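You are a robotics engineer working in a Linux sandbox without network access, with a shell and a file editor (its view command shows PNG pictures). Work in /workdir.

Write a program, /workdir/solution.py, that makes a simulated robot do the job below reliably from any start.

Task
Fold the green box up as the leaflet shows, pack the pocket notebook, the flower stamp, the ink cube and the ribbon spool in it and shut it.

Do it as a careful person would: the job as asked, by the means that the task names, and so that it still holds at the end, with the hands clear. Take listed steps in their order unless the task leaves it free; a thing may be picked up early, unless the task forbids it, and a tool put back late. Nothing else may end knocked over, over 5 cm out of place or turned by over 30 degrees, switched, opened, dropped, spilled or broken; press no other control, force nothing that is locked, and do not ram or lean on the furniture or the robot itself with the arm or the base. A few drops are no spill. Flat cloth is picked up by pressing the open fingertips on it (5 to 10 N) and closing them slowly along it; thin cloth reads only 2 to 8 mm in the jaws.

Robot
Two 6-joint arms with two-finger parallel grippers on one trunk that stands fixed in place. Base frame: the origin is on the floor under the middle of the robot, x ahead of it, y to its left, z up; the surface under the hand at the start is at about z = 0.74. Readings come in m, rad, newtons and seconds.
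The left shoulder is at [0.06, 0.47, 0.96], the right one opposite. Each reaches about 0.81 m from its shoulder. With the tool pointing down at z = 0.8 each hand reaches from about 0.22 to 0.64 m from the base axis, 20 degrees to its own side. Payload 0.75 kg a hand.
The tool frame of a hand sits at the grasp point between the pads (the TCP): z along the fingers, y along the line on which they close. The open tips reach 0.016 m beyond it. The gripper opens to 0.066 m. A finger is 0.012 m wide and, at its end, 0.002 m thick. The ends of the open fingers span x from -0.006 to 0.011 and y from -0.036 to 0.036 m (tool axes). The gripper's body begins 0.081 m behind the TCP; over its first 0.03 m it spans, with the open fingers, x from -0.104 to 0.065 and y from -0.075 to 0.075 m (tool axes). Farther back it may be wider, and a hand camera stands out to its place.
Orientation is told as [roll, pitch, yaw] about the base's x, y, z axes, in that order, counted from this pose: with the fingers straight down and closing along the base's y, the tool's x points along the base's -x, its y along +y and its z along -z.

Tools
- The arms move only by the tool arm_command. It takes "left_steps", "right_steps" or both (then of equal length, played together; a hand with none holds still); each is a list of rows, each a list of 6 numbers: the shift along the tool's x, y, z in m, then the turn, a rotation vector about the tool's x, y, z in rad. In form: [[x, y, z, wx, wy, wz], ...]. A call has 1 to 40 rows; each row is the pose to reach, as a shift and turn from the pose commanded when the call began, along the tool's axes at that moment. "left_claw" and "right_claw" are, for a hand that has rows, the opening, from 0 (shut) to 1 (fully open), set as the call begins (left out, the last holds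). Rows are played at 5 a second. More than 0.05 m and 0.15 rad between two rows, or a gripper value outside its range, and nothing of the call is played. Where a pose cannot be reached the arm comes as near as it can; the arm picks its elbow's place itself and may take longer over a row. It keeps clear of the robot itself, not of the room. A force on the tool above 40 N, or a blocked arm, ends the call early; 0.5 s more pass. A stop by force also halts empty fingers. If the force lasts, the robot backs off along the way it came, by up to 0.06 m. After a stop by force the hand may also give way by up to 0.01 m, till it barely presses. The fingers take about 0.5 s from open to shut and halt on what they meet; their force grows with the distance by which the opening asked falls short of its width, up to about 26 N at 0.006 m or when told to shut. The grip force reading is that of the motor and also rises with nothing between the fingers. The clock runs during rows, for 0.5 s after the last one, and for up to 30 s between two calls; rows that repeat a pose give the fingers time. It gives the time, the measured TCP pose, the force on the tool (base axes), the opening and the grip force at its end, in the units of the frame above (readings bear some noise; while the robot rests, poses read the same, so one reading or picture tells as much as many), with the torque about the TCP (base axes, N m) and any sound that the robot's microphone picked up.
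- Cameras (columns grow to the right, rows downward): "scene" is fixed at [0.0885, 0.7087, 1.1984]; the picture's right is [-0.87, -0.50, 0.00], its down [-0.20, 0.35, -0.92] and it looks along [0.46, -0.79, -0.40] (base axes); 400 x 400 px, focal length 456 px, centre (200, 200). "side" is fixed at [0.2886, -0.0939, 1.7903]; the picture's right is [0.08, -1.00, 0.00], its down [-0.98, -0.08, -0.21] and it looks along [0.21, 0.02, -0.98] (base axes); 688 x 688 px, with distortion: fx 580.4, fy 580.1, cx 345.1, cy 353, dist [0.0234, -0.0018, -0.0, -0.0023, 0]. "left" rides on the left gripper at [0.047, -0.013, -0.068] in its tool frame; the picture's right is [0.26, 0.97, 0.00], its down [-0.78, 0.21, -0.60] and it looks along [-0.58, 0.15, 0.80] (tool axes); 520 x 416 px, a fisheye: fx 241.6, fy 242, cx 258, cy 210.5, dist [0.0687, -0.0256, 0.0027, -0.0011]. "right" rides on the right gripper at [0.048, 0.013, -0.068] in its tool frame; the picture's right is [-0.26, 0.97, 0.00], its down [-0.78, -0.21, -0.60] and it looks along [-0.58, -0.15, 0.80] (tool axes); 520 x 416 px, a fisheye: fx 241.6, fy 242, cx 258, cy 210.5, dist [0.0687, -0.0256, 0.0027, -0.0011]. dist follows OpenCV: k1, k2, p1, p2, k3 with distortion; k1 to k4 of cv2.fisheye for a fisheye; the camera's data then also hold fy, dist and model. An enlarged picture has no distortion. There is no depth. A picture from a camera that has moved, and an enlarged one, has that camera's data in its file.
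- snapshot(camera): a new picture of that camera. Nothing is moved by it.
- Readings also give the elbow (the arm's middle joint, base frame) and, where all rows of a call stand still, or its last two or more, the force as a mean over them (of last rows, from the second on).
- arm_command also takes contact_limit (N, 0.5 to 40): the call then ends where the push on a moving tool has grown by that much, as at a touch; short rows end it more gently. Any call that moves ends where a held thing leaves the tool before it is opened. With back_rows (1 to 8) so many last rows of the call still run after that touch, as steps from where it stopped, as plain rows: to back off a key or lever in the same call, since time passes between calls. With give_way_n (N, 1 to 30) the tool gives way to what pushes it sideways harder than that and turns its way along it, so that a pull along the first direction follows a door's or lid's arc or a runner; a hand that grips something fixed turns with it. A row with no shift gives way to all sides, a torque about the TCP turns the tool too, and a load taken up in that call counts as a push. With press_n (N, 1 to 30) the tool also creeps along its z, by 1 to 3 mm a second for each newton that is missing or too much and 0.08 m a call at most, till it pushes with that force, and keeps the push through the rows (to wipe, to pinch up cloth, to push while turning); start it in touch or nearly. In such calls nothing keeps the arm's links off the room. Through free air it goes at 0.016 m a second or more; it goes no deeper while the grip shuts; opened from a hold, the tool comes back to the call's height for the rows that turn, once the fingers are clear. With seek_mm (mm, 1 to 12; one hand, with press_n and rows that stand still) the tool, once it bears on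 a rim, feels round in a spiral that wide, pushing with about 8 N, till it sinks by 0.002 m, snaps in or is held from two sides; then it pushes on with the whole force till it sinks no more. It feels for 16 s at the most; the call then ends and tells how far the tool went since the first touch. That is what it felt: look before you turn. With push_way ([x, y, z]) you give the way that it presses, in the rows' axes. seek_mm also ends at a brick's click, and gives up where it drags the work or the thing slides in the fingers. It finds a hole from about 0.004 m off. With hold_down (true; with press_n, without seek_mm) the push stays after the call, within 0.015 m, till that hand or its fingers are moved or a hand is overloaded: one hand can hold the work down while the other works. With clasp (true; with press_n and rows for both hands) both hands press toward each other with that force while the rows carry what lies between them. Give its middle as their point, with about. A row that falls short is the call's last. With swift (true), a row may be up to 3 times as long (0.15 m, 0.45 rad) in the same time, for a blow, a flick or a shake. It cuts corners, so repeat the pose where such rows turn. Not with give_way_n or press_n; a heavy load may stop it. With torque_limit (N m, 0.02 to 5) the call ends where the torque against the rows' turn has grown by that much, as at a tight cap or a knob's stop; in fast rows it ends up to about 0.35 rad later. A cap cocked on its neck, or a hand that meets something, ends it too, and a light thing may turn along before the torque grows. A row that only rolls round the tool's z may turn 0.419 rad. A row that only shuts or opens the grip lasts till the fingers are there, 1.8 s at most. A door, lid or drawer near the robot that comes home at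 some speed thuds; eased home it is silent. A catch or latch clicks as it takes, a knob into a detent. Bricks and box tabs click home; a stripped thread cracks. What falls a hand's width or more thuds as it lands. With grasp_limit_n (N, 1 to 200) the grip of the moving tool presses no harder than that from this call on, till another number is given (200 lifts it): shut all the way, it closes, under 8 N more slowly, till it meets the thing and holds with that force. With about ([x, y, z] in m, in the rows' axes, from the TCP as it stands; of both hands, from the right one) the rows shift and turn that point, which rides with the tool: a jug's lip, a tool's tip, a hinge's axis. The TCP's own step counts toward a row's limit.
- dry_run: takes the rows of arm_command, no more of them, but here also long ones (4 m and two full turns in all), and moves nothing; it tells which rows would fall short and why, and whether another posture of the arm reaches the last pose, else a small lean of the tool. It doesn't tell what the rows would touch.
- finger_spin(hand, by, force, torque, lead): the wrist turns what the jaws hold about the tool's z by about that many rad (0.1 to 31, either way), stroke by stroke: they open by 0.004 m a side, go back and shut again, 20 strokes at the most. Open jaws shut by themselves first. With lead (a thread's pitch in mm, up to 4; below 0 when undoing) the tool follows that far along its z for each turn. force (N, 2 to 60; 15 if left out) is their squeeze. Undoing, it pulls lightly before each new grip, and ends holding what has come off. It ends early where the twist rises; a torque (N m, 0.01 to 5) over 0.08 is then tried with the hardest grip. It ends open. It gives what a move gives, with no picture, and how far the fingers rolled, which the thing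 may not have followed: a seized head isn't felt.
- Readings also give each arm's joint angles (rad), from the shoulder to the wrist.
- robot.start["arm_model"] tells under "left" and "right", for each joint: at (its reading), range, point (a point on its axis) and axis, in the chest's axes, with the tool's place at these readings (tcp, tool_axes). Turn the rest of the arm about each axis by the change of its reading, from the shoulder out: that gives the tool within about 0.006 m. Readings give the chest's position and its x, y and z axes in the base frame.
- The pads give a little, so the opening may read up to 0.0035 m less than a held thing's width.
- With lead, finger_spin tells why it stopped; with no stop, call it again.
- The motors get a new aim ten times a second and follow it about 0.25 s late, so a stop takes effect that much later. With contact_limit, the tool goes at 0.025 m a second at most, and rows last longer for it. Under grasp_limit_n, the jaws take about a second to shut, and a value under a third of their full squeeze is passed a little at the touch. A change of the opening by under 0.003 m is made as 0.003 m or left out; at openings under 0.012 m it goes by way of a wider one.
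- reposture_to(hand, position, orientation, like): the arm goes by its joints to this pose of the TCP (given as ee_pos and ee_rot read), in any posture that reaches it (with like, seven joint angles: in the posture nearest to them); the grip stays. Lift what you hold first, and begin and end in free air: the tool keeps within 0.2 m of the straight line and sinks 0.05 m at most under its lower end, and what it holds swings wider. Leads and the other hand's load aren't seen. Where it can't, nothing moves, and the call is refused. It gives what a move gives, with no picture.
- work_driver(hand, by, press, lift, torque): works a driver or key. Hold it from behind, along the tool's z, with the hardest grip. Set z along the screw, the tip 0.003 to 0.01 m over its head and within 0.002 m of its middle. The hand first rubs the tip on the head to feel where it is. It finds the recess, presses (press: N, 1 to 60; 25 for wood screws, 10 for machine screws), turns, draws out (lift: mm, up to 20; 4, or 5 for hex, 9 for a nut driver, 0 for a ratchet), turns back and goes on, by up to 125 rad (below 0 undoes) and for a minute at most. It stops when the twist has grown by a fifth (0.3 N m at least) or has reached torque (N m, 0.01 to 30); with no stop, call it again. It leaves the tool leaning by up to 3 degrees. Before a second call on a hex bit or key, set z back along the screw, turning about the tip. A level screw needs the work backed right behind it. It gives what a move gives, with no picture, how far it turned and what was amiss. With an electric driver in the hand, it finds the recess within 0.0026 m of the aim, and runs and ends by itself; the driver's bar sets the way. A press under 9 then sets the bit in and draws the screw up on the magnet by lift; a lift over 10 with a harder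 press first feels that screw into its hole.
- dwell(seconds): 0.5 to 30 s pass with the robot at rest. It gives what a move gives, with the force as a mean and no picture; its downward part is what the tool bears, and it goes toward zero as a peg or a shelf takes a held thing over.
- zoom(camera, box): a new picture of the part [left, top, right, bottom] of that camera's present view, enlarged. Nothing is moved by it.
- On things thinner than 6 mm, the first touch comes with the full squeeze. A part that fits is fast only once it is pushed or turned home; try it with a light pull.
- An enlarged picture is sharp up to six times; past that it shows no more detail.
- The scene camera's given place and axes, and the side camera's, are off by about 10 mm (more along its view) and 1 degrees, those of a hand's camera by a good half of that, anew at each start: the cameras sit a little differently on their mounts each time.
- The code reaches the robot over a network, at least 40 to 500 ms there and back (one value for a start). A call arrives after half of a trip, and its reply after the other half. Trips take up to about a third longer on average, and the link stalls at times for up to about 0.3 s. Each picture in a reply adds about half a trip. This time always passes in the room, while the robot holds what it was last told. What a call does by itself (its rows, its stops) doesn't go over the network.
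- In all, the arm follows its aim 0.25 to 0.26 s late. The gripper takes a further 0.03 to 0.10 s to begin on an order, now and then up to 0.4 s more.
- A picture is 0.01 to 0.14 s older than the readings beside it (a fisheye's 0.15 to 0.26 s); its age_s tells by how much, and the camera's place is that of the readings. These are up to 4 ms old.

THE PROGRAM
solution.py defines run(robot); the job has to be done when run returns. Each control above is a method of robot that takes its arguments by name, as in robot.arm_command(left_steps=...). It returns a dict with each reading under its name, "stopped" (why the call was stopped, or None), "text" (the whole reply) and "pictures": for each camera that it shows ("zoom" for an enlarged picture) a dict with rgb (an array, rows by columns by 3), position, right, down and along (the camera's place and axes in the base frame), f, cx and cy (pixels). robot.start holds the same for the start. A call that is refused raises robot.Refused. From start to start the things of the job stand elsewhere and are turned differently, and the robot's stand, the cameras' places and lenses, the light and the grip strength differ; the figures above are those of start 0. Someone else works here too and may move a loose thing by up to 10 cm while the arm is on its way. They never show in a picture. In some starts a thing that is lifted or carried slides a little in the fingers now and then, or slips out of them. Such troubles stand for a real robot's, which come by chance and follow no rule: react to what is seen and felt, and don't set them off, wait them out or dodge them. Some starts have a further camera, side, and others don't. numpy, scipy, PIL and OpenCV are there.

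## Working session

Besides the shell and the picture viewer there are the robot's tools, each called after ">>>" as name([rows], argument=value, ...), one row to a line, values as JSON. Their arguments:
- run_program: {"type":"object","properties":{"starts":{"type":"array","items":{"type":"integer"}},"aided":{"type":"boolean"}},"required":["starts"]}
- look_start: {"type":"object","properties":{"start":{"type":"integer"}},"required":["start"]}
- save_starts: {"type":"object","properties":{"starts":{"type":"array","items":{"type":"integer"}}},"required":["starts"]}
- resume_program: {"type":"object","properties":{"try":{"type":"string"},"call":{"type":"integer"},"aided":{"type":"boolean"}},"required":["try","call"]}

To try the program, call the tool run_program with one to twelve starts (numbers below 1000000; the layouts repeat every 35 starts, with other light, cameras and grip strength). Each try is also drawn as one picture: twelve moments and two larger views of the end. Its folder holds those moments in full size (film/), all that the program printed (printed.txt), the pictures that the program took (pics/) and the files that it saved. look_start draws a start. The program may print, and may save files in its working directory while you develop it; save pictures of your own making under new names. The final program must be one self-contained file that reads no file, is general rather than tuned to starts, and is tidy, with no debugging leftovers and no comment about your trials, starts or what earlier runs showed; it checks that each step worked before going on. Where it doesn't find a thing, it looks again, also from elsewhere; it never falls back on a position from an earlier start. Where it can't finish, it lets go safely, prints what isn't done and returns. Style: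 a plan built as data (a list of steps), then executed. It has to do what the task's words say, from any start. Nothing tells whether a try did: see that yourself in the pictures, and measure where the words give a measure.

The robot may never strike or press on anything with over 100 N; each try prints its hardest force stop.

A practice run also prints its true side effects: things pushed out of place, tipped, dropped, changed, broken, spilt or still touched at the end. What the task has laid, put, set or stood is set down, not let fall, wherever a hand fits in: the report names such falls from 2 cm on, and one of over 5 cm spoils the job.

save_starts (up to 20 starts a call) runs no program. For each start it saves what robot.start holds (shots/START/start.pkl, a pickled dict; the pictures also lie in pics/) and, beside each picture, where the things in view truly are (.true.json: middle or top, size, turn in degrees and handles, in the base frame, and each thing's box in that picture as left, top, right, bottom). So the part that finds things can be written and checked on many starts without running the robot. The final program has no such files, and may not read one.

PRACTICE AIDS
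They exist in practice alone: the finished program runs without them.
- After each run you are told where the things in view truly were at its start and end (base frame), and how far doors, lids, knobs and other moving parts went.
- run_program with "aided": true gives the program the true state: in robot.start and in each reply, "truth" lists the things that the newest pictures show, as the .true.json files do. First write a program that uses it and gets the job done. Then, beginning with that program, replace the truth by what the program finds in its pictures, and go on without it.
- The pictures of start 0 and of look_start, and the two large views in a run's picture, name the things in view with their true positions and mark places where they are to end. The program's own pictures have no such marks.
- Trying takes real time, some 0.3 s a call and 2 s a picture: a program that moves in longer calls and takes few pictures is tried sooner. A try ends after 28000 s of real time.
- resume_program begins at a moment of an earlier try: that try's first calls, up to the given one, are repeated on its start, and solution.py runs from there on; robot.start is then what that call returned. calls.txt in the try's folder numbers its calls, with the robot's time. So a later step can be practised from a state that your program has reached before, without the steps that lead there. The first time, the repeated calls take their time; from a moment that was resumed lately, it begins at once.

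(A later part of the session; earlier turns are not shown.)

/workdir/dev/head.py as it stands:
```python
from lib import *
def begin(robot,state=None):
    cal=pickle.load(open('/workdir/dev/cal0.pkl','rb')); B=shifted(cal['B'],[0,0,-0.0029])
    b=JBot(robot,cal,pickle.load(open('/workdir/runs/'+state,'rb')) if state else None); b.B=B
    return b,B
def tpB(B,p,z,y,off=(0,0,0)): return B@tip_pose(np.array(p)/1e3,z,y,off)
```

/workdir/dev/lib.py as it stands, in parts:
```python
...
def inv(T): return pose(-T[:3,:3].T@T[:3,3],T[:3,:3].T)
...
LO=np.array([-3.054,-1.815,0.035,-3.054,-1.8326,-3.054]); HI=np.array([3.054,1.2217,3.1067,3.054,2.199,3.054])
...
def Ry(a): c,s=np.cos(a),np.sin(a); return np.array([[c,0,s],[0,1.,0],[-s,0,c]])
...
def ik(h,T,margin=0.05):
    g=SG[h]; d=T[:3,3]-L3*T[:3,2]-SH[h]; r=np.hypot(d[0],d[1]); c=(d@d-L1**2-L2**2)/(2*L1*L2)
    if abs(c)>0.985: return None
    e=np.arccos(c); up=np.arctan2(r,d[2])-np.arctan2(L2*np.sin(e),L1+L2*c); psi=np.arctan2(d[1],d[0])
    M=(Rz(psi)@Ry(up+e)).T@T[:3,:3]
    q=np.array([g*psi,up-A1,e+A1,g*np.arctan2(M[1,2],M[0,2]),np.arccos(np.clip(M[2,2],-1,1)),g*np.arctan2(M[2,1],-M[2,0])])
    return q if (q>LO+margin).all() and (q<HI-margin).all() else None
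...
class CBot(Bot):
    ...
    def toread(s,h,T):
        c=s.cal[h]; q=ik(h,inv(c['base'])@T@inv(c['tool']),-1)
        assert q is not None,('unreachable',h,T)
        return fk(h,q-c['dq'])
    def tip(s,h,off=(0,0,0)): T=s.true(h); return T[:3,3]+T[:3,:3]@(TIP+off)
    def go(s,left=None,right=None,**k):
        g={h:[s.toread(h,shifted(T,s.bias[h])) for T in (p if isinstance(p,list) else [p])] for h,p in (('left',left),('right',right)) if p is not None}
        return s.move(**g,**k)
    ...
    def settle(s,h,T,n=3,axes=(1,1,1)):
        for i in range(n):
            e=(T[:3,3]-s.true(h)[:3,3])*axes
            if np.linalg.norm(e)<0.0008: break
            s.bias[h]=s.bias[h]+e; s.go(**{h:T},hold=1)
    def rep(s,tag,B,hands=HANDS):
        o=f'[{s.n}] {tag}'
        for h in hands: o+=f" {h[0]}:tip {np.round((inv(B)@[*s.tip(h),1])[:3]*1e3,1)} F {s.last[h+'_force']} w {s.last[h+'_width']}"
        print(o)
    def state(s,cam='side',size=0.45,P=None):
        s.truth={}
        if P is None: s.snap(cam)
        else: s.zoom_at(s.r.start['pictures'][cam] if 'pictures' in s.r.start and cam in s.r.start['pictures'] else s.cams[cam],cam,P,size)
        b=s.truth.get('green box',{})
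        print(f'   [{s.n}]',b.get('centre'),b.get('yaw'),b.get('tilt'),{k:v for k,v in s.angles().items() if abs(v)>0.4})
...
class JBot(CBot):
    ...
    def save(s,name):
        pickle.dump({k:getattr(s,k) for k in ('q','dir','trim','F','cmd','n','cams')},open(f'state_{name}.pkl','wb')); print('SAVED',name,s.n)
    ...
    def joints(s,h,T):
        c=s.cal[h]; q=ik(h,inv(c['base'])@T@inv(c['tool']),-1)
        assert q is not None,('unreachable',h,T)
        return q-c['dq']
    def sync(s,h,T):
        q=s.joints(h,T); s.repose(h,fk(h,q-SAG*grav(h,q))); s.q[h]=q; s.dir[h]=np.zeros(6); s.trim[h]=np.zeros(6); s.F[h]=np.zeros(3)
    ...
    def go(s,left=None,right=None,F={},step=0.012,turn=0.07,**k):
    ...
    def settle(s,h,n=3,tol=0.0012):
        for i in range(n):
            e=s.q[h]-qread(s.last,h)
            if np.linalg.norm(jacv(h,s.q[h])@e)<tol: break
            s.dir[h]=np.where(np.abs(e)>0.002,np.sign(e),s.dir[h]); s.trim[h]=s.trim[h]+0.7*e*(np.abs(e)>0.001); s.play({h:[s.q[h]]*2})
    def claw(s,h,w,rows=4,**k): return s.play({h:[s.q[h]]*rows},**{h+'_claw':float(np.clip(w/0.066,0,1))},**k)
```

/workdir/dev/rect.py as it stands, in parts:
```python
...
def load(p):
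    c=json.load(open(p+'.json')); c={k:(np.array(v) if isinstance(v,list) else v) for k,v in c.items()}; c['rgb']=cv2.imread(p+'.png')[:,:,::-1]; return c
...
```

```bash
cd /workdir; cat runs/009_start0/solution.py; cat runs/009_start0/printed.txt | cut -c1-250; cat runs/010_start0/solution.py; ls runs
```

```text
import sys
sys.path.insert(0,'/workdir/dev')
from head import *
def run(robot):
    b,B=begin(robot,'008_start0/state_pressed.pkl')
    st=lambda:b.state('scene',0.2,B[:3,3]+[-0.09,0,0.02])
    R=['right']; h='right'
    def P(z,th,w=66): 
        M=Ry(np.radians(th)); return tpB(B,[-76-(66-w)/2,-20,z],M@[0,0.15,-1],M@[1,0,0],(0,w/2e3,0))
    b.go(right=P(3,-2),F={h:[0,0,-11]},hold=1)
    b.claw(h,0,4,grasp_limit_n=10); b.rep('pinch',B,R); w=b.last['right_width']*1e3
    b.go(right=[P(3+t*.04,t,w) for t in (10,20,30,40)],turn=0.1); b.rep(f'roll',B,R); st()
    b.go(right=shifted(P(3,40,w),[-0.002,0,0.002]),F={h:[0,0,0]},right_claw=1); st()
    b.go(right=shifted(P(3,40,w),[-0.03,0,0.03])); st()
    b.go(right=P(80,20)); st()
    b.call('dwell',seconds=10); st()
[8] pinch r:tip [-106.3  -21.4    2.3] F [0.4, -1.0, 16.6] w 0.0564
[9] roll r:tip [-101.3  -24.9   15.2] F [-7.2, -4.2, 9.0] w 0.0328
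   [10] [0.478, -0.113, 0.741] -2.0 0 {'left side': 10.3}
   [12] [0.487, -0.108, 0.741] -1.0 0 {'left side': 10.3}
   [14] [0.487, -0.108, 0.741] -1.0 0 {'left side': 10.3}
   [16] [0.487, -0.108, 0.741] -1.0 0 {'left side': 10.3}
   [18] [0.487, -0.108, 0.741] -1.0 0 {'left side': 10.3}
import sys
sys.path.insert(0,'/workdir/dev')
from head import *
def run(robot):
    b,B=begin(robot); b.cams=pickle.load(open('/workdir/shots/0/start.pkl','rb'))['pictures']
    st=lambda:b.state('side',0.35,B[:3,3])
    h='right'
    H=lambda z:tpB(B,[30,125,z],[0.3,-0.55,-1],[1,0.545,0])
    W=lambda x,z:tpB(B,[x,-50,z],[0.4,0.2,-1],[1,0,0.4])
    b.sync('left',H(100)); b.sync('right',W(-150,80))
    b.go(left=H(3),right=W(-145,3),right_claw=0); b.go(left=H(3),F={'left':[0,0,-10]},hold=1); b.rep('hold',B); st()
    b.go(right=W(-128,3),step=0.005); b.rep('under',B); st(); b.save('under')
    def arc(a,r=38): a=np.radians(a); return W(-86.5-r*np.cos(a)-4*np.sin(a),1.5+r*np.sin(a)-2*np.cos(a))
    for top in (30,45,60,90,110,130,150):
        b.go(right=[arc(a) for a in np.linspace(max(5,top-60),top,6)]); b.rep(f'to {top}',B,[h]); st()
        b.go(right=[arc(a) for a in np.linspace(top,max(3,top-65),6)]); b.rep('back',B,[h]); st()
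    b.go(right=W(-140,80)); b.go(left=H(100),F={'left':[0,0,0]}); st()
003_start0
004_start0
005_start0
006_start0
007_start0
008_start0
009_start0
010_start0
011_start0
```

```bash
cd /workdir; python3 - <<'E'
import re
s=open('dev/lib.py').read()
s=s.replace("""        c=s.cal[h]; q=ik(h,inv(c['base'])@T@inv(c['tool']),-1)
        assert q is not None,('unreachable',h,T)
        return q-c['dq']""","""        c=s.cal[h]; q=ik(h,inv(c['base'])@T@inv(c['tool']),-1)
        assert q is not None,('unreachable',h,T)
        q=q-c['dq']
        assert (q>LO).all() and (q<HI).all(),('limits',h,q)
        return q""")
open('dev/lib.py','w').write(s)
E
cat > solution.py <<'E'
import sys
sys.path.insert(0,'/workdir/dev')
from head import *
def run(robot):
    b,B=begin(robot); b.cams=pickle.load(open('/workdir/shots/0/start.pkl','rb'))['pictures']
    st=lambda:b.state('side',0.35,B[:3,3])
    h='right'
    H=lambda z:tpB(B,[30,125,z],[0.3,-0.55,-1],[1,0.545,0])
    W=lambda x,z:tpB(B,[x,-50,z],[0.4,0.2,-1],[-1,0,-0.4])
    print(b.joints(h,W(-150,3)),b.joints(h,W(-50,30)))
    b.sync('left',H(100)); b.sync('right',W(-150,80))
    b.go(left=H(3),right=W(-145,3),right_claw=0); b.go(left=H(3),F={'left':[0,0,-10]},hold=1); b.rep('hold',B); st()
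    b.go(right=W(-128,3),step=0.005); b.rep('under',B); st(); b.save('under')
    def arc(a,r=38): a=np.radians(a); return W(-86.5-r*np.cos(a)-4*np.sin(a),1.5+r*np.sin(a)-2*np.cos(a))
    for top in (30,45,60,90,110,130,150):
        b.go(right=[arc(a) for a in np.linspace(max(5,top-60),top,6)]); b.rep(f'to {top}',B,[h]); st()
        b.go(right=[arc(a) for a in np.linspace(top,max(3,top-65),6)]); b.rep('back',B,[h]); st()
    b.go(right=W(-140,80)); b.go(left=H(100),F={'left':[0,0,0]}); st()
E
```

```text
(no output)
```

>>> resume_program(try="009_start0", call=16, aided=true)

```text
start 0: the program ran to its end; ended at 66 s after 38 calls; force stops 0; side effects: none; picture: runs/012_start0/film.png
truly, at the start (base frame, m): green box middle [0.487, -0.109, 0.741], turned -1.0 degrees; pocket notebook middle [0.627, 0.297, 0.748], turned -35.0 degrees; green box inside top [0.487, -0.107, 0.743], turned -1.0 degrees; flower stamp middle [0.43, 0.277, 0.75], turned 10.0 degrees; ink cube middle [0.37, -0.438, 0.75], turned -88.0 degrees; ribbon spool middle [0.558, -0.429, 0.749], turned -169.0 degrees; green box left front ear middle [0.376, -0.215, 0.741], turned to -0.0 degrees (shut 90.0, open 0.0); green box left side middle [0.377, -0.108, 0.741], turned to 0.0 degrees (shut 90.0, open 0.0); green box front wall middle [0.486, -0.214, 0.741], turned to -0.0 degrees (shut 90.0, open 0.0); green box wall top middle [0.486, -0.241, 0.741], turned to -0.0 degrees (shut 90.0, open 0.0); green box inner wall middle [0.485, -0.268, 0.741], turned to 0.0 degrees (shut 90.0, open 0.0); green box left lid wing middle [0.39, 0.101, 0.741], turned to 0.0 degrees (shut 90.0, open 0.0); green box left back ear middle [0.379, -0.003, 0.741], turned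 to 0.0 degrees (shut 90.0, open 0.0); green box back wall middle [0.489, -0.004, 0.741], turned to -0.0 degrees (shut 90.0, open 0.0); green box right front ear middle [0.596, -0.218, 0.741], turned to -0.0 degrees (shut 90.0, open 0.0); green box lid middle [0.49, 0.096, 0.741], turned to 0.0 degrees (shut 90.0, open 0.0)
truly, at the end (base frame, m): green box middle [0.494, -0.108, 0.742], turned 1.0 degrees; pocket notebook middle [0.627, 0.297, 0.748], turned -35.0 degrees; green box inside top [0.494, -0.107, 0.743], turned 1.0 degrees; flower stamp middle [0.43, 0.277, 0.75], turned 10.0 degrees; ink cube middle [0.37, -0.438, 0.75], turned -88.0 degrees; ribbon spool middle [0.558, -0.429, 0.749], turned -169.0 degrees; green box left side middle [0.384, -0.11, 0.747], turned to 12.5 degrees (shut 90.0, open 0.0); green box left front ear middle [0.386, -0.217, 0.747], turned to -0.0 degrees (shut 90.0, open 0.0); green box back wall middle [0.493, -0.003, 0.742], turned to -0.0 degrees (shut 90.0, open 0.0); green box lid middle [0.491, 0.097, 0.741], turned to 0.0 degrees (shut 90.0, open 0.0); green box right back ear middle [0.603, -0.002, 0.742], turned to 1.2 degrees (shut 90.0, open 0.0); green box right lid wing middle [0.592, 0.101, 0.742], turned to 0.2 degrees (shut 90.0, open 0.0); green box left back ear middle [0.383, -0.005, 0.747], turned to 1.3 degrees (shut 90.0, open 0.0); green box left lid wing middle [0.391, 0.099, 0.742], turned to 0.1 degrees (shut 90.0, open 0.0); green box front wall middle [0.495, -0.214, 0.742], turned to 0.0 degrees (shut 90.0, open 0.0); green box right side middle [0.604, -0.107, 0.742], turned to 0.0 degrees (shut 90.0, open 0.0)
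truly, parts that move: green box left front ear turns from 90 (shut) to 0 (open) degrees: -0 at the start, -0 to -0 on the way, -0 at the end; green box left side turns from 90 (shut) to 0 (open) degrees: 0 at the start, 0 to 24.2 on the way, 12.5 at the end; green box front wall turns from 90 (shut) to 0 (open) degrees: -0 at the start, -0 to 0.2 on the way, 0 at the end; green box wall top turns from 90 (shut) to 0 (open) degrees: -0 at the start, -0 to -0 on the way, -0 at the end; green box inner wall turns from 90 (shut) to 0 (open) degrees: 0 at the start, 0 to 0 on the way, -0 at the end; green box left lid wing turns from 90 (shut) to 0 (open) degrees: 0 at the start, 0 to 0.1 on the way, 0.1 at the end; green box left back ear turns from 90 (shut) to 0 (open) degrees: 0 at the start, 0 to 2.5 on the way, 1.3 at the end; green box back wall turns from 90 (shut) to 0 (open) degrees: -0 at the start, -0.1 to 4.2 on the way, -0 at the end
r': 0.6}
SAVED under 7
[8] to 30 r:tip [-129.7  -50.4   13.4] F [-4.5, -1.8, -8.1] w 0.0
   [9] [0.49, -0.11, 0.745] -1.0 2 {'back wall': 2.2, 'left side': 18.0, 'right back ear': 2.1, 'left back ear': 0.9}
[10] back r:tip [-128.7  -52.     0.7] F [-4.4, -4.0, 7.9] w 0.0
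   [11] [0.492, -0.11, 0.741] -1.0 0 {'left side': 12.8, 'right back ear': 1.3, 'left back ear': 0.9}
[12] to 45 r:tip [-125.   -51.3   20. ] F [-5.3, -0.9, -6.4] w 0.0
   [13] [0.493, -0.109, 0.746] 0.0 3 {'back wall': 3.0, 'left side': 19.6, 'right back ear': 2.9, 'left back ear': 1.6}
[14] back r:tip [-126.9  -50.2    1.2] F [-2.6, -0.9, 8.2] w 0.0
   [15] [0.493, -0.11, 0.742] 0.0 0 {'left side': 11.0, 'right back ear': 1.4, 'left back ear': 1.4}
[16] to 60 r:tip [-120.8  -48.2   26.9] F [-6.4, -2.4, -1.7] w 0.0
   [17] [0.495, -0.11, 0.748] 0.0 4 {'back wall': 4.2, 'left side': 24.2, 'right back ear': 4.0, 'left back ear': 2.5}
[18] back r:tip [-124.5  -50.3    1.3] F [1.1, 1.2, 3.4] w 0.0
   [19] [0.496, -0.11, 0.742] 1.0 0 {'left side': 12.5, 'right back ear': 1.3, 'left back ear': 1.3}
[20] to 90 r:tip [-91.7 -50.4  39.2] F [-6.2, -6.1, 1.9] w 0.0
   [21] [0.496, -0.11, 0.742] 1.0 0 {'left side': 12.5, 'right back ear': 1.3, 'left back ear': 1.3}
[22] back r:tip [-122.4  -49.5   15.9] F [1.4, 1.8, 3.5] w 0.0
   [23] [0.496, -0.111, 0.742] 1.0 0 {'left side': 12.5, 'right back ear': 1.3, 'left back ear': 1.3}
[24] to 110 r:tip [-78.4 -50.4  36.8] F [-5.6, -5.9, 2.4] w 0.0
   [25] [0.496, -0.111, 0.742] 1.0 0 {'left side': 12.5, 'right back ear': 1.2, 'left back ear': 1.3}
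[26] back r:tip [-115.4  -50.8   26.7] F [1.1, 1.2, 2.5] w 0.0
   [27] [0.496, -0.111, 0.742] 1.0 0 {'left side': 12.5, 'right back ear': 1.2, 'left back ear': 1.3}
[28] to 130 r:tip [-66.3 -49.9  31.5] F [-6.5, -5.6, 2.0] w 0.0
   [29] [0.496, -0.111, 0.742] 1.0 0 {'left side': 12.5, 'right back ear': 1.2, 'left back ear': 1.3}
[30] back r:tip [-106.5  -50.6   34.7] F [6.0, 6.1, -4.6] w 0.0
   [31] [0.496, -0.111, 0.742] 1.0 0 {'left side': 12.5, 'right back ear': 1.2, 'left back ear': 1.3}
[32] to 150 r:tip [-56.7 -50.9  21.6] F [-6.2, -4.8, 3.0] w 0.0
   [33] [0.496, -0.111, 0.742] 1.0 0 {'left side': 12.5, 'right back ear': 1.2, 'left back ear': 1.3}
[34] back r:tip [-93.9 -50.4  38.1] F [6.4, 6.7, -4.6] w 0.0
   [35] [0.496, -0.111, 0.742] 1.0 0 {'left side': 12.5, 'right back ear': 1.2, 'left back ear': 1.3}
   [38] [0.494, -0.108, 0.742] 1.0 0 {'left side': 12.5, 'right back ear': 1.2, 'left back ear': 1.3}
```

```bash
cd /workdir; cat > solution.py <<'E'
import sys
sys.path.insert(0,'/workdir/dev')
from head import *
def run(robot):
    b,B=begin(robot); b.cams=robot.start['pictures']
    st=lambda:b.state('scene',0.3,B[:3,3]+[-0.05,0,0.02])
    h='right'; w=0.066
    H=lambda z:tpB(B,[-25,55,z],[0.25,-0.6,-1],[1,0.4,0])
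    W=lambda x,z,t=30:tpB(B,[x,-55,z],[np.tan(np.radians(t)),0.1,-1],[-1,0,0],(0,w/2,0))
    print(b.joints(h,W(-150,3)),b.joints(h,W(-50,30)),b.joints('left',H(3)))
    b.sync('left',H(100)); b.sync('right',W(-150,80))
    b.go(left=H(6),right=W(-145,6),left_claw=0); b.go(left=H(3),right=W(-142,1.5),F={'left':[0,0,-20],h:[0,0,-3]},hold=2); b.rep('hold',B); st(); b.save('hold')
    b.go(right=W(-133,1.5),F={h:[8,0,-2]},step=0.004,hold=1); b.rep('push',B); st()
    def arc(a,r=46,t=30): a=np.radians(a); return W(-86.5-r*np.cos(a),1.5+r*np.sin(a),t)
    for a in (5,10,15,20,30,40):
        A=np.radians(a)
        b.go(right=arc(a),F={h:[8*np.cos(A)+2*np.sin(A),0,-8*np.sin(A)+2*np.cos(A)]},step=0.004); b.rep(f'to {a}',B); st()
    b.go(right=W(-150,60),F={h:[0,0,0]}); st()
    b.go(left=H(100),F={'left':[0,0,0]}); st()
E
```

```text
(no output)
```

>>> run_program(starts=[0], aided=true)

```text
start 0: the program ran to its end; ended at 21 s after 23 calls; force stops 0; side effects: none; picture: runs/013_start0/film.png
truly, at the start (base frame, m): green box middle [0.487, -0.109, 0.741], turned -1.0 degrees; pocket notebook middle [0.627, 0.297, 0.748], turned -35.0 degrees; green box inside top [0.487, -0.107, 0.743], turned -1.0 degrees; flower stamp middle [0.43, 0.277, 0.75], turned 10.0 degrees; ink cube middle [0.37, -0.438, 0.75], turned -88.0 degrees; ribbon spool middle [0.558, -0.429, 0.749], turned -169.0 degrees; green box left front ear middle [0.376, -0.215, 0.741], turned to -0.0 degrees (shut 90.0, open 0.0); green box left side middle [0.377, -0.108, 0.741], turned to 0.0 degrees (shut 90.0, open 0.0); green box front wall middle [0.486, -0.214, 0.741], turned to -0.0 degrees (shut 90.0, open 0.0); green box wall top middle [0.486, -0.241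, 0.741], turned to -0.0 degrees (shut 90.0, open 0.0); green box inner wall middle [0.485, -0.268, 0.741], turned to 0.0 degrees (shut 90.0, open 0.0); green box left lid wing middle [0.39, 0.101, 0.741], turned to 0.0 degrees (shut 90.0, open 0.0); green box left back ear middle [0.379, -0.003, 0.741], turned to 0.0 degrees (shut 90.0, open 0.0); green box back wall middle [0.489, -0.004, 0.741], turned to -0.0 degrees (shut 90.0, open 0.0); green box right front ear middle [0.596, -0.218, 0.741], turned to -0.0 degrees (shut 90.0, open 0.0); green box lid middle [0.49, 0.096, 0.741], turned to 0.0 degrees (shut 90.0, open 0.0)
truly, at the end (base frame, m): green box middle [0.484, -0.103, 0.741], turned -1.0 degrees; pocket notebook middle [0.627, 0.297, 0.748], turned -35.0 degrees; green box inside top [0.484, -0.102, 0.743], turned -1.0 degrees; flower stamp middle [0.43, 0.277, 0.75], turned 10.0 degrees; ink cube middle [0.37, -0.438, 0.75], turned -88.0 degrees; ribbon spool middle [0.558, -0.429, 0.749], turned -169.0 degrees; green box left front ear middle [0.373, -0.21, 0.742], turned to -0.0 degrees (shut 90.0, open 0.0); green box left side middle [0.373, -0.102, 0.742], turned to 1.0 degrees (shut 90.0, open 0.0); green box back wall middle [0.485, 0.002, 0.741], turned to 0.0 degrees (shut 90.0, open 0.0); green box left back ear middle [0.375, 0.002, 0.742], turned to 0.3 degrees (shut 90.0, open 0.0); green box front wall middle [0.483, -0.209, 0.742], turned to 0.1 degrees (shut 90.0, open 0.0); green box wall top middle [0.482, -0.236, 0.742], turned to -0.0 degrees (shut 90.0, open 0.0); green box right back ear middle [0.595, 0.0, 0.742], turned to 0.1 degrees (shut 90.0, open 0.0); green box inner wall middle [0.482, -0.262, 0.742], turned to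 -0.0 degrees (shut 90.0, open 0.0); green box right side middle [0.594, -0.105, 0.742], turned to 0.1 degrees (shut 90.0, open 0.0); green box lid middle [0.486, 0.102, 0.741], turned to -0.0 degrees (shut 90.0, open 0.0)
truly, parts that move: green box left front ear turns from 90 (shut) to 0 (open) degrees: -0 at the start, -0 to -0 on the way, -0 at the end; green box left side turns from 90 (shut) to 0 (open) degrees: 0 at the start, 0 to 1 on the way, 1 at the end; green box front wall turns from 90 (shut) to 0 (open) degrees: -0 at the start, -0 to 0.1 on the way, 0.1 at the end; green box wall top turns from 90 (shut) to 0 (open) degrees: -0 at the start, -0 to -0 on the way, -0 at the end; green box inner wall turns from 90 (shut) to 0 (open) degrees: 0 at the start, 0 to 0 on the way, -0 at the end; green box left lid wing turns from 90 (shut) to 0 (open) degrees: 0 at the start, 0 to 0 on the way, 0 at the end; green box left back ear turns from 90 (shut) to 0 (open) degrees: 0 at the start, 0 to 0.3 on the way, 0.3 at the end; green box back wall turns from 90 (shut) to 0 (open) degrees: -0 at the start, -0 to 0.2 on the way, 0 at the end
[ 0.9525  0.4742  2.0933 -1.089   0.4283  0.5089] [ 0.7526  0.5398  1.8172 -0.696   0.4558 -0.091 ] [ 0.8449  0.9816  1.1119  0.424   0.4678 -0.5552]
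  TEXT 4 ['left_mean force: [4.54, -3.92, 24.28]', 'right_mean force: [-10.6, -10.0, 15.67]']
[4] hold l:tip [-23.8  53.6   3.7] F [5.5, -5.2, 25.4] w 0.0 r:tip [-116.8  -57.4   17.8] F [-11.1, -9.5, 16.1] w 0.066
   [5] [0.488, -0.11, 0.741] -1.0 0 {}
SAVED hold 5
[6] push l:tip [-23.1  53.2   4.6] F [4.6, -2.1, 26.8] w 0.0 r:tip [-102.1  -58.3   17.9] F [-8.6, -6.0, 4.4] w 0.066
   [7] [0.489, -0.11, 0.741] 0.0 0 {}
[8] to 5 l:tip [-23.3  53.4   4.3] F [2.5, -2.3, 26.0] w 0.0 r:tip [-94.5 -60.9  26.7] F [0.1, -0.7, -3.7] w 0.066
   [9] [0.489, -0.11, 0.741] 0.0 0 {'left side': 1.0}
[10] to 10 l:tip [-23.3  53.4   4.3] F [2.7, -2.9, 26.7] w 0.0 r:tip [-93.  -59.2  30.5] F [1.1, 1.2, -6.6] w 0.066
   [11] [0.489, -0.11, 0.741] 0.0 0 {'left side': 1.0}
[12] to 15 l:tip [-23.3  53.4   4.3] F [2.8, -3.0, 26.1] w 0.0 r:tip [-92.7 -58.9  34.5] F [1.5, 1.9, -6.3] w 0.066
   [13] [0.489, -0.11, 0.741] 0.0 0 {'left side': 1.0}
[14] to 20 l:tip [-23.3  53.4   4.3] F [2.5, -2.4, 26.1] w 0.0 r:tip [-92.9 -61.   36.3] F [0.0, -1.1, -6.5] w 0.066
   [15] [0.489, -0.11, 0.741] 0.0 0 {'left side': 1.0}
[16] to 30 l:tip [-23.3  53.4   4.3] F [3.4, -2.5, 25.7] w 0.0 r:tip [-90.4 -61.7  41.9] F [-0.8, -0.3, -4.9] w 0.066
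   [17] [0.489, -0.11, 0.741] 0.0 0 {'left side': 1.0}
[18] to 40 l:tip [-23.3  53.4   4.3] F [2.1, -1.7, 26.2] w 0.0 r:tip [-86.7 -61.7  47.5] F [1.0, 3.2, -5.1] w 0.066
   [19] [0.489, -0.11, 0.741] 0.0 0 {'left side': 1.0}
   [21] [0.489, -0.11, 0.741] 0.0 0 {'left side': 1.0}
   [23] [0.484, -0.103, 0.741] -1.0 0 {'left side': 1.0}
```

```bash
cd /workdir; ls pics runs/003_start0/pics runs/004_start0/pics | head -80; ls runs/003_start0
```

```text
pics:

runs/003_start0/pics:
000_left.json
000_left.png
000_right.json
000_right.png
000_scene.json
000_scene.png
000_side.json
000_side.png
001_zoom.json
001_zoom.png
002_zoom.json
002_zoom.png
003_zoom.json
003_zoom.png
004_zoom.json
004_zoom.png
005_zoom.json
005_zoom.png
006_zoom.json
006_zoom.png
008_zoom.json
008_zoom.png
009_zoom.json
009_zoom.png
010_zoom.json
010_zoom.png

runs/004_start0/pics:
000_left.json
000_left.png
000_right.json
000_right.png
000_scene.json
000_scene.png
000_side.json
000_side.png
002_zoom.json
002_zoom.png
003_zoom.json
003_zoom.png
004_zoom.json
004_zoom.png
005_left.json
005_left.png
008_zoom.json
008_zoom.png
009_zoom.json
009_zoom.png
010_zoom.json
010_zoom.png
011_left.json
011_left.png
013_zoom.json
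013_zoom.png
014_zoom.json
014_zoom.png
015_zoom.json
015_zoom.png
016_left.json
016_left.png
calls.txt
film
film.png
pics
printed.txt
solution.py
```

View /workdir/runs/003_start0/pics/001_zoom.png

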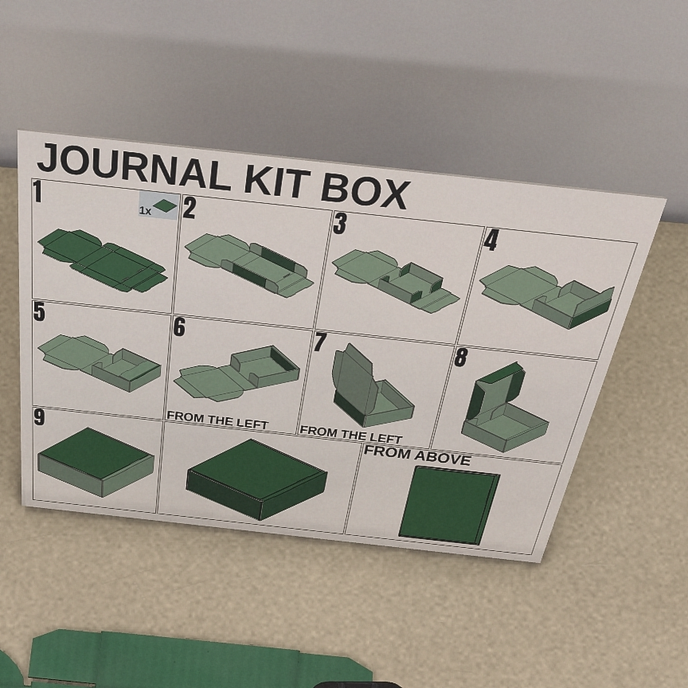

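```bash
cd /workdir; cat > solution.py <<'E'
import sys
sys.path.insert(0,'/workdir/dev')
from head import *
def run(robot):
    b,B=begin(robot); b.cams=robot.start['pictures']
    st=lambda:b.state('scene',0.16,B[:3,3]+[-0.1,0,0.02])
    R=['right']; h='right'
    def P(z,th,w=66): 
        M=Ry(np.radians(th)); return tpB(B,[-78,-20,z],M@[0,0.0,-1],M@[1,0,0],(0,w/2e3,0))
    b.sync(h,P(60,-3,60)); b.go(right=P(8,-3,60),right_claw=60/66); b.settle(h); b.rep('above',B,R)
    b.go(right=P(3,-3,60),F={h:[0,0,-15]},hold=2); b.rep('press',B,R); st(); b.save('pressed')
    b.claw(h,0,4,grasp_limit_n=14); b.rep('pinch',B,R); st(); w=b.last['right_width']*1e3
    for t in (5,12,20,28,35):
        b.go(right=P(3+t*.04,t,w),turn=0.1); b.rep(f'roll {t}',B,R); st(); print(b.last['right_gripper_force'])
E
```

```text
(no output)
```

>>> run_program(starts=[0], aided=true)

```text
start 0: the program ran to its end; ended at 19 s after 16 calls; force stops 0; side effects: kit box left side is still touched; picture: runs/014_start0/film.png
truly, at the start (base frame, m): green box middle [0.487, -0.109, 0.741], turned -1.0 degrees; pocket notebook middle [0.627, 0.297, 0.748], turned -35.0 degrees; green box inside top [0.487, -0.107, 0.743], turned -1.0 degrees; flower stamp middle [0.43, 0.277, 0.75], turned 10.0 degrees; ink cube middle [0.37, -0.438, 0.75], turned -88.0 degrees; ribbon spool middle [0.558, -0.429, 0.749], turned -169.0 degrees; green box left front ear middle [0.376, -0.215, 0.741], turned to -0.0 degrees (shut 90.0, open 0.0); green box left side middle [0.377, -0.108, 0.741], turned to 0.0 degrees (shut 90.0, open 0.0); green box front wall middle [0.486, -0.214, 0.741], turned to -0.0 degrees (shut 90.0, open 0.0); green box wall top middle [0.486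, -0.241, 0.741], turned to -0.0 degrees (shut 90.0, open 0.0); green box inner wall middle [0.485, -0.268, 0.741], turned to 0.0 degrees (shut 90.0, open 0.0); green box left lid wing middle [0.39, 0.101, 0.741], turned to 0.0 degrees (shut 90.0, open 0.0); green box left back ear middle [0.379, -0.003, 0.741], turned to 0.0 degrees (shut 90.0, open 0.0); green box back wall middle [0.489, -0.004, 0.741], turned to -0.0 degrees (shut 90.0, open 0.0); green box right front ear middle [0.596, -0.218, 0.741], turned to -0.0 degrees (shut 90.0, open 0.0); green box lid middle [0.49, 0.096, 0.741], turned to 0.0 degrees (shut 90.0, open 0.0)
truly, at the end (base frame, m): green box middle [0.487, -0.108, 0.741], turned -1.0 degrees; pocket notebook middle [0.627, 0.297, 0.748], turned -35.0 degrees; green box inside top [0.487, -0.107, 0.743], turned -1.0 degrees; flower stamp middle [0.43, 0.277, 0.75], turned 10.0 degrees; ink cube middle [0.37, -0.438, 0.75], turned -88.0 degrees; ribbon spool middle [0.558, -0.429, 0.749], turned -169.0 degrees; green box left side middle [0.382, -0.106, 0.756], turned to 38.5 degrees (shut 90.0, open 0.0); green box left front ear middle [0.38, -0.214, 0.756], turned to 0.0 degrees (shut 90.0, open 0.0); green box front wall middle [0.485, -0.213, 0.742], turned to 0.2 degrees (shut 90.0, open 0.0); green box left back ear middle [0.384, -0.002, 0.756], turned to 0.1 degrees (shut 90.0, open 0.0); green box wall top middle [0.485, -0.24, 0.742], turned to -0.0 degrees (shut 90.0, open 0.0); green box back wall middle [0.489, -0.003, 0.742], turned to 0.1 degrees (shut 90.0, open 0.0); green box inner wall middle [0.484, -0.267, 0.742], turned to -0.0 degrees (shut 90.0, open 0.0); green box right side middle [0.597, -0.11, 0.742], turned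 to -0.0 degrees (shut 90.0, open 0.0); green box right front ear middle [0.595, -0.217, 0.742], turned to -0.0 degrees (shut 90.0, open 0.0); green box left lid wing middle [0.39, 0.102, 0.742], turned to 0.0 degrees (shut 90.0, open 0.0)
truly, parts that move: green box left front ear turns from 90 (shut) to 0 (open) degrees: -0 at the start, -0 to -0 on the way, 0 at the end; green box left side turns from 90 (shut) to 0 (open) degrees: 0 at the start, 0 to 38.5 on the way, 38.5 at the end; green box front wall turns from 90 (shut) to 0 (open) degrees: -0 at the start, -0 to 0.2 on the way, 0.2 at the end; green box wall top turns from 90 (shut) to 0 (open) degrees: -0 at the start, -0 to -0 on the way, -0 at the end; green box inner wall turns from 90 (shut) to 0 (open) degrees: 0 at the start, 0 to 0 on the way, -0 at the end; green box left lid wing turns from 90 (shut) to 0 (open) degrees: 0 at the start, 0 to 0 on the way, 0 at the end; green box left back ear turns from 90 (shut) to 0 (open) degrees: 0 at the start, 0 to 0.1 on the way, 0.1 at the end; green box back wall turns from 90 (shut) to 0 (open) degrees: -0 at the start, -0 to 0.1 on the way, 0.1 at the end
[2] above r:tip [-108.   -20.6    6. ] F [1.0, 0.7, 3.4] w 0.06
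  TEXT 3 ['left_mean force: [-1.4, 3.09, -1.84]', 'right_mean force: [-1.28, -1.72, 24.22]']
[3] press r:tip [-109.2  -23.2    0.4] F [-1.7, -2.6, 25.7] w 0.06
   [4] [0.487, -0.109, 0.741] -1.0 0 {}
SAVED pressed 4
  TEXT 5 ['left_mean force: [-1.37, 2.46, -1.55]', 'right_mean force: [0.06, -0.23, 26.34]']
[5] pinch r:tip [-108.7  -22.1    0.9] F [0.5, 0.6, 26.3] w 0.0536
   [6] [0.485, -0.109, 0.741] -1.0 0 {}
[7] roll 5 r:tip [-107.9  -22.8    4.5] F [-12.7, -10.6, 23.8] w 0.0532
   [8] [0.485, -0.109, 0.741] -1.0 0 {'left side': 9.8}
11.7
[9] roll 12 r:tip [-107.1  -22.     8.7] F [-11.7, -9.4, 21.9] w 0.0528
   [10] [0.485, -0.109, 0.741] -1.0 0 {'left side': 17.8}
12.2
[11] roll 20 r:tip [-105.5  -22.4   11.9] F [-11.4, -8.6, 21.7] w 0.052
   [12] [0.485, -0.109, 0.741] -1.0 0 {'left side': 27.0}
12.6
[13] roll 28 r:tip [-108.9  -21.2   14. ] F [-11.1, -8.6, 21.7] w 0.0436
   [14] [0.487, -0.108, 0.741] -1.0 0 {'left side': 31.8}
7.9
[15] roll 35 r:tip [-106.4  -21.3   16.8] F [-13.7, -9.6, 21.5] w 0.0432
   [16] [0.487, -0.108, 0.741] -1.0 0 {'left side': 38.5}
12.3
```

```bash
cd /workdir; cat > solution.py <<'E'
import sys
sys.path.insert(0,'/workdir/dev')
from head import *
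def run(robot):
    b,B=begin(robot,'014_start0/state_pressed.pkl')
    st=lambda:b.state('scene',0.2,B[:3,3]+[-0.08,0,0.03])
    R=['right']; h='right'
    def P(z,th,w=66,x=-78): 
        M=Ry(np.radians(th)); return tpB(B,[x,-20,z],M@[0,0.0,-1],M@[1,0,0],(0,w/2e3,0))
    b.go(right=P(3,-3,60),F={h:[0,0,-15]},hold=2)
    b.claw(h,0,4,grasp_limit_n=14); w=b.last['right_width']*1e3
    b.go(right=[P(3+t*.04,t,w) for t in (10,20,30,38)],turn=0.1); b.rep(f'roll',B,R); st(); w=b.last['right_width']*1e3
    b.go(right=P(4,38,w+10,-83),right_claw=(w+10)/66,F={h:[0,0,-8]},hold=2); b.rep('open',B,R); st()
    b.go(right=P(3,-3,w+10,-83)); b.rep('unroll',B,R); st(); b.save('unroll')
    b.go(right=P(3,-3,w-2,-83),right_claw=0,F={h:[0,0,-15]},hold=4); b.rep('pinch',B,R); st();  w=b.last['right_width']*1e3
    b.go(right=[P(3+t*.04,t,w,-83) for t in (10,20,30,38)],turn=0.1); b.rep(f'roll',B,R); st(); w=b.last['right_width']*1e3
    b.go(right=P(4,38,w+12,-83),right_claw=(w+12)/66,F={h:[0,0,-8]},hold=2); b.rep('open',B,R); st()
    b.go(right=P(3,-3,w+12,-83)); b.rep('unroll',B,R); st()
    b.go(right=P(3,0,3,-84),right_claw=0,F={h:[0,0,-10]},hold=5,grasp_limit_n=200); b.rep('shut',B,R); st()
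    for t in (0,10,20,30):
        b.go(right=P(4,t,3,-84),right_claw=0,hold=3); b.rep(f'over {t}',B,R); st()
        b.go(right=P(5,t-8,24,-78),right_claw=24/66,hold=3,F={h:[0,0,0]}); b.rep(f'free',B,R); st()
E
```

```text
(no output)
```

>>> resume_program(try="014_start0", call=4, aided=true)

```text
start 0: the program ran to its end; ended at 47 s after 34 calls; force stops 0; side effects: kit box left side is still touched; picture: runs/015_start0/film.png
truly, at the start (base frame, m): green box middle [0.487, -0.109, 0.741], turned -1.0 degrees; pocket notebook middle [0.627, 0.297, 0.748], turned -35.0 degrees; green box inside top [0.487, -0.107, 0.743], turned -1.0 degrees; flower stamp middle [0.43, 0.277, 0.75], turned 10.0 degrees; ink cube middle [0.37, -0.438, 0.75], turned -88.0 degrees; ribbon spool middle [0.558, -0.429, 0.749], turned -169.0 degrees; green box left front ear middle [0.376, -0.215, 0.741], turned to -0.0 degrees (shut 90.0, open 0.0); green box left side middle [0.377, -0.108, 0.741], turned to 0.0 degrees (shut 90.0, open 0.0); green box front wall middle [0.486, -0.214, 0.741], turned to -0.0 degrees (shut 90.0, open 0.0); green box wall top middle [0.486, -0.241, 0.741], turned to -0.0 degrees (shut 90.0, open 0.0); green box inner wall middle [0.485, -0.268, 0.741], turned to 0.0 degrees (shut 90.0, open 0.0); green box left lid wing middle [0.39, 0.101, 0.741], turned to 0.0 degrees (shut 90.0, open 0.0); green box left back ear middle [0.379, -0.003, 0.741], turned to 0.0 degrees (shut 90.0, open 0.0); green box back wall middle [0.489, -0.004, 0.741], turned to -0.0 degrees (shut 90.0, open 0.0); green box right front ear middle [0.596, -0.218, 0.741], turned to -0.0 degrees (shut 90.0, open 0.0); green box lid middle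 [0.49, 0.096, 0.741], turned to 0.0 degrees (shut 90.0, open 0.0)
truly, at the end (base frame, m): green box middle [0.494, -0.103, 0.742], turned 0.0 degrees; pocket notebook middle [0.627, 0.297, 0.748], turned -35.0 degrees; green box inside top [0.494, -0.102, 0.743], turned 0.0 degrees; flower stamp middle [0.43, 0.277, 0.75], turned 10.0 degrees; ink cube middle [0.37, -0.438, 0.75], turned -88.0 degrees; ribbon spool middle [0.558, -0.429, 0.749], turned -169.0 degrees; green box left side middle [0.403, -0.104, 0.765], turned to 78.0 degrees (shut 90.0, open 0.0); green box left front ear middle [0.403, -0.211, 0.765], turned to 0.0 degrees (shut 90.0, open 0.0); green box front wall middle [0.495, -0.209, 0.742], turned to 0.3 degrees (shut 90.0, open 0.0); green box left back ear middle [0.402, 0.001, 0.765], turned to 0.1 degrees (shut 90.0, open 0.0); green box wall top middle [0.495, -0.236, 0.742], turned to -0.0 degrees (shut 90.0, open 0.0); green box inner wall middle [0.495, -0.262, 0.742], turned to 0.0 degrees (shut 90.0, open 0.0); green box back wall middle [0.494, 0.002, 0.742], turned to -0.0 degrees (shut 90.0, open 0.0); green box right side middle [0.604, -0.103, 0.742], turned to 0.4 degrees (shut 90.0, open 0.0); green box right front ear middle [0.605, -0.21, 0.742], turned to 0.2 degrees (shut 90.0, open 0.0); green box left lid wing middle [0.393, 0.104, 0.742], turned to 0.1 degrees (shut 90.0, open 0.0)
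truly, parts that move: green box left front ear turns from 90 (shut) to 0 (open) degrees: -0 at the start, -0 to -0 on the way, 0 at the end; green box left side turns from 90 (shut) to 0 (open) degrees: 0 at the start, 0 to 118.8 on the way, 78 at the end; green box front wall turns from 90 (shut) to 0 (open) degrees: -0 at the start, -0 to 0.8 on the way, 0.3 at the end; green box wall top turns from 90 (shut) to 0 (open) degrees: -0 at the start, -0 to -0 on the way, -0 at the end; green box inner wall turns from 90 (shut) to 0 (open) degrees: 0 at the start, 0 to 0 on the way, 0 at the end; green box left lid wing turns from 90 (shut) to 0 (open) degrees: 0 at the start, 0 to 0.1 on the way, 0.1 at the end; green box left back ear turns from 90 (shut) to 0 (open) degrees: 0 at the start, 0 to 0.1 on the way, 0.1 at the end; green box back wall turns from 90 (shut) to 0 (open) degrees: -0 at the start, -0 to 0.2 on the way, -0 at the end
] roll r:tip [-102.5  -20.3   16.1] F [-6.9, -4.4, 21.4] w 0.0418
   [16] [0.488, -0.107, 0.741] -1.0 0 {'left side': 56.7}
  TEXT 17 ['left_mean force: [-0.82, 1.24, -0.44]', 'right_mean force: [12.03, 9.53, 2.76]']
[17] open r:tip [-106.   -19.2   19.5] F [12.9, 9.7, 1.0] w 0.0532
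   [18] [0.489, -0.106, 0.741] -1.0 0 {'left side': 25.5}
[19] unroll r:tip [-111.5  -20.2    0.9] F [6.5, 8.5, 2.1] w 0.0538
   [20] [0.489, -0.106, 0.741] -1.0 0 {'left side': 25.5}
  TEXT 21 ['left_mean force: [-0.26, 0.63, -0.43]', 'right_mean force: [-13.78, -8.93, 24.38]']
[21] shut r:tip [-94.5 -11.4   8.8] F [-15.1, -9.6, 24.4] w 0.0264
   [22] [0.501, -0.097, 0.741] 0.0 0 {'left side': 39.4, 'front wall': 0.8}
  TEXT 23 ['left_mean force: [-0.16, 0.69, -0.01]', 'right_mean force: [-9.92, -5.1, 19.99]']
[23] over 0 r:tip [-93.8 -12.    9. ] F [-9.8, -4.5, 19.1] w 0.0262
   [24] [0.501, -0.097, 0.741] 0.0 0 {'left side': 40.0, 'front wall': 0.8}
  TEXT 25 ['left_mean force: [-0.09, 0.9, -0.69]', 'right_mean force: [6.22, 8.1, -0.4]']
[25] free r:tip [-90.8 -14.9   7.7] F [5.6, 8.6, -0.4] w 0.0246
   [26] [0.505, -0.099, 0.741] 1.0 0 {'left side': 34.2, 'front wall': 0.6}
  TEXT 27 ['left_mean force: [-0.5, 0.62, -0.63]', 'right_mean force: [-0.17, -1.96, 15.06]']
[27] over 10 r:tip [-72.3 -15.3  19.6] F [-0.8, -3.6, 14.7] w 0.0028
   [28] [0.502, -0.101, 0.741] 0.0 0 {'left side': 91.9, 'front wall': 0.6}
  TEXT 29 ['left_mean force: [-0.11, 0.44, -0.36]', 'right_mean force: [9.04, 7.56, 0.19]']
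[29] free r:tip [-87.2 -19.7   8.3] F [9.2, 7.1, -1.0] w 0.0242
   [30] [0.502, -0.105, 0.741] -1.0 0 {'left side': 52.8}
  TEXT 31 ['left_mean force: [-0.36, 0.48, -0.08]', 'right_mean force: [-7.21, -5.88, 5.61]']
[31] over 20 r:tip [-82.5 -20.1   8. ] F [-8.1, -5.8, 6.2] w 0.0042
   [32] [0.491, -0.105, 0.741] -1.0 0 {'left side': 101.6}
  TEXT 33 ['left_mean force: [-0.36, 0.53, -0.04]', 'right_mean force: [10.07, 8.32, -3.34]']
[33] free r:tip [-89.6 -20.4   7.8] F [9.5, 9.5, 1.1] w 0.0246
   [34] [0.497, -0.105, 0.741] 0.0 0 {'left side': 65.7}
  TEXT 35 ['left_mean force: [-0.39, 0.36, -0.25]', 'right_mean force: [-11.95, -8.28, 4.54]']
[35] over 30 r:tip [-86.6 -18.9   5.8] F [-12.3, -8.9, 5.2] w 0.002
   [36] [0.486, -0.104, 0.741] -1.0 0 {'left side': 118.8}
  TEXT 37 ['left_mean force: [-0.44, 0.53, -0.21]', 'right_mean force: [12.32, 9.4, -0.27]']
[37] free r:tip [-90.1 -20.1   8.6] F [12.5, 10.7, 0.2] w 0.0242
   [38] [0.494, -0.103, 0.742] 0.0 0 {'left side': 78.0}
```

```bash
cd /workdir; grep -v TEXT runs/015_start0/printed.txt | cut -c1-200
```

```text
[7] roll r:tip [-105.   -21.8   18.2] F [-15.2, -10.8, 22.0] w 0.0448
   [8] [0.487, -0.108, 0.741] -1.0 0 {'left side': 42.2}
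[9] open r:tip [-106.8  -20.4   19.7] F [11.7, 8.8, 2.3] w 0.0534
   [10] [0.49, -0.107, 0.741] -1.0 0 {'left side': 17.3}
[11] unroll r:tip [-112.4  -19.3    1.4] F [5.9, 7.1, 3.6] w 0.0544
   [12] [0.49, -0.107, 0.741] -1.0 0 {'left side': 17.2}
SAVED unroll 12
[13] pinch r:tip [-108.4  -19.4    1.7] F [-6.6, -4.1, 23.3] w 0.0424
   [14] [0.488, -0.107, 0.742] -1.0 0 {'left side': 15.6}
[15] roll r:tip [-102.5  -20.3   16.1] F [-6.9, -4.4, 21.4] w 0.0418
   [16] [0.488, -0.107, 0.741] -1.0 0 {'left side': 56.7}
[17] open r:tip [-106.   -19.2   19.5] F [12.9, 9.7, 1.0] w 0.0532
   [18] [0.489, -0.106, 0.741] -1.0 0 {'left side': 25.5}
[19] unroll r:tip [-111.5  -20.2    0.9] F [6.5, 8.5, 2.1] w 0.0538
   [20] [0.489, -0.106, 0.741] -1.0 0 {'left side': 25.5}
[21] shut r:tip [-94.5 -11.4   8.8] F [-15.1, -9.6, 24.4] w 0.0264
   [22] [0.501, -0.097, 0.741] 0.0 0 {'left side': 39.4, 'front wall': 0.8}
[23] over 0 r:tip [-93.8 -12.    9. ] F [-9.8, -4.5, 19.1] w 0.0262
   [24] [0.501, -0.097, 0.741] 0.0 0 {'left side': 40.0, 'front wall': 0.8}
[25] free r:tip [-90.8 -14.9   7.7] F [5.6, 8.6, -0.4] w 0.0246
   [26] [0.505, -0.099, 0.741] 1.0 0 {'left side': 34.2, 'front wall': 0.6}
[27] over 10 r:tip [-72.3 -15.3  19.6] F [-0.8, -3.6, 14.7] w 0.0028
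   [28] [0.502, -0.101, 0.741] 0.0 0 {'left side': 91.9, 'front wall': 0.6}
[29] free r:tip [-87.2 -19.7   8.3] F [9.2, 7.1, -1.0] w 0.0242
   [30] [0.502, -0.105, 0.741] -1.0 0 {'left side': 52.8}
[31] over 20 r:tip [-82.5 -20.1   8. ] F [-8.1, -5.8, 6.2] w 0.0042
   [32] [0.491, -0.105, 0.741] -1.0 0 {'left side': 101.6}
[33] free r:tip [-89.6 -20.4   7.8] F [9.5, 9.5, 1.1] w 0.0246
   [34] [0.497, -0.105, 0.741] 0.0 0 {'left side': 65.7}
[35] over 30 r:tip [-86.6 -18.9   5.8] F [-12.3, -8.9, 5.2] w 0.002
   [36] [0.486, -0.104, 0.741] -1.0 0 {'left side': 118.8}
[37] free r:tip [-90.1 -20.1   8.6] F [12.5, 10.7, 0.2] w 0.0242
   [38] [0.494, -0.103, 0.742] 0.0 0 {'left side': 78.0}
```

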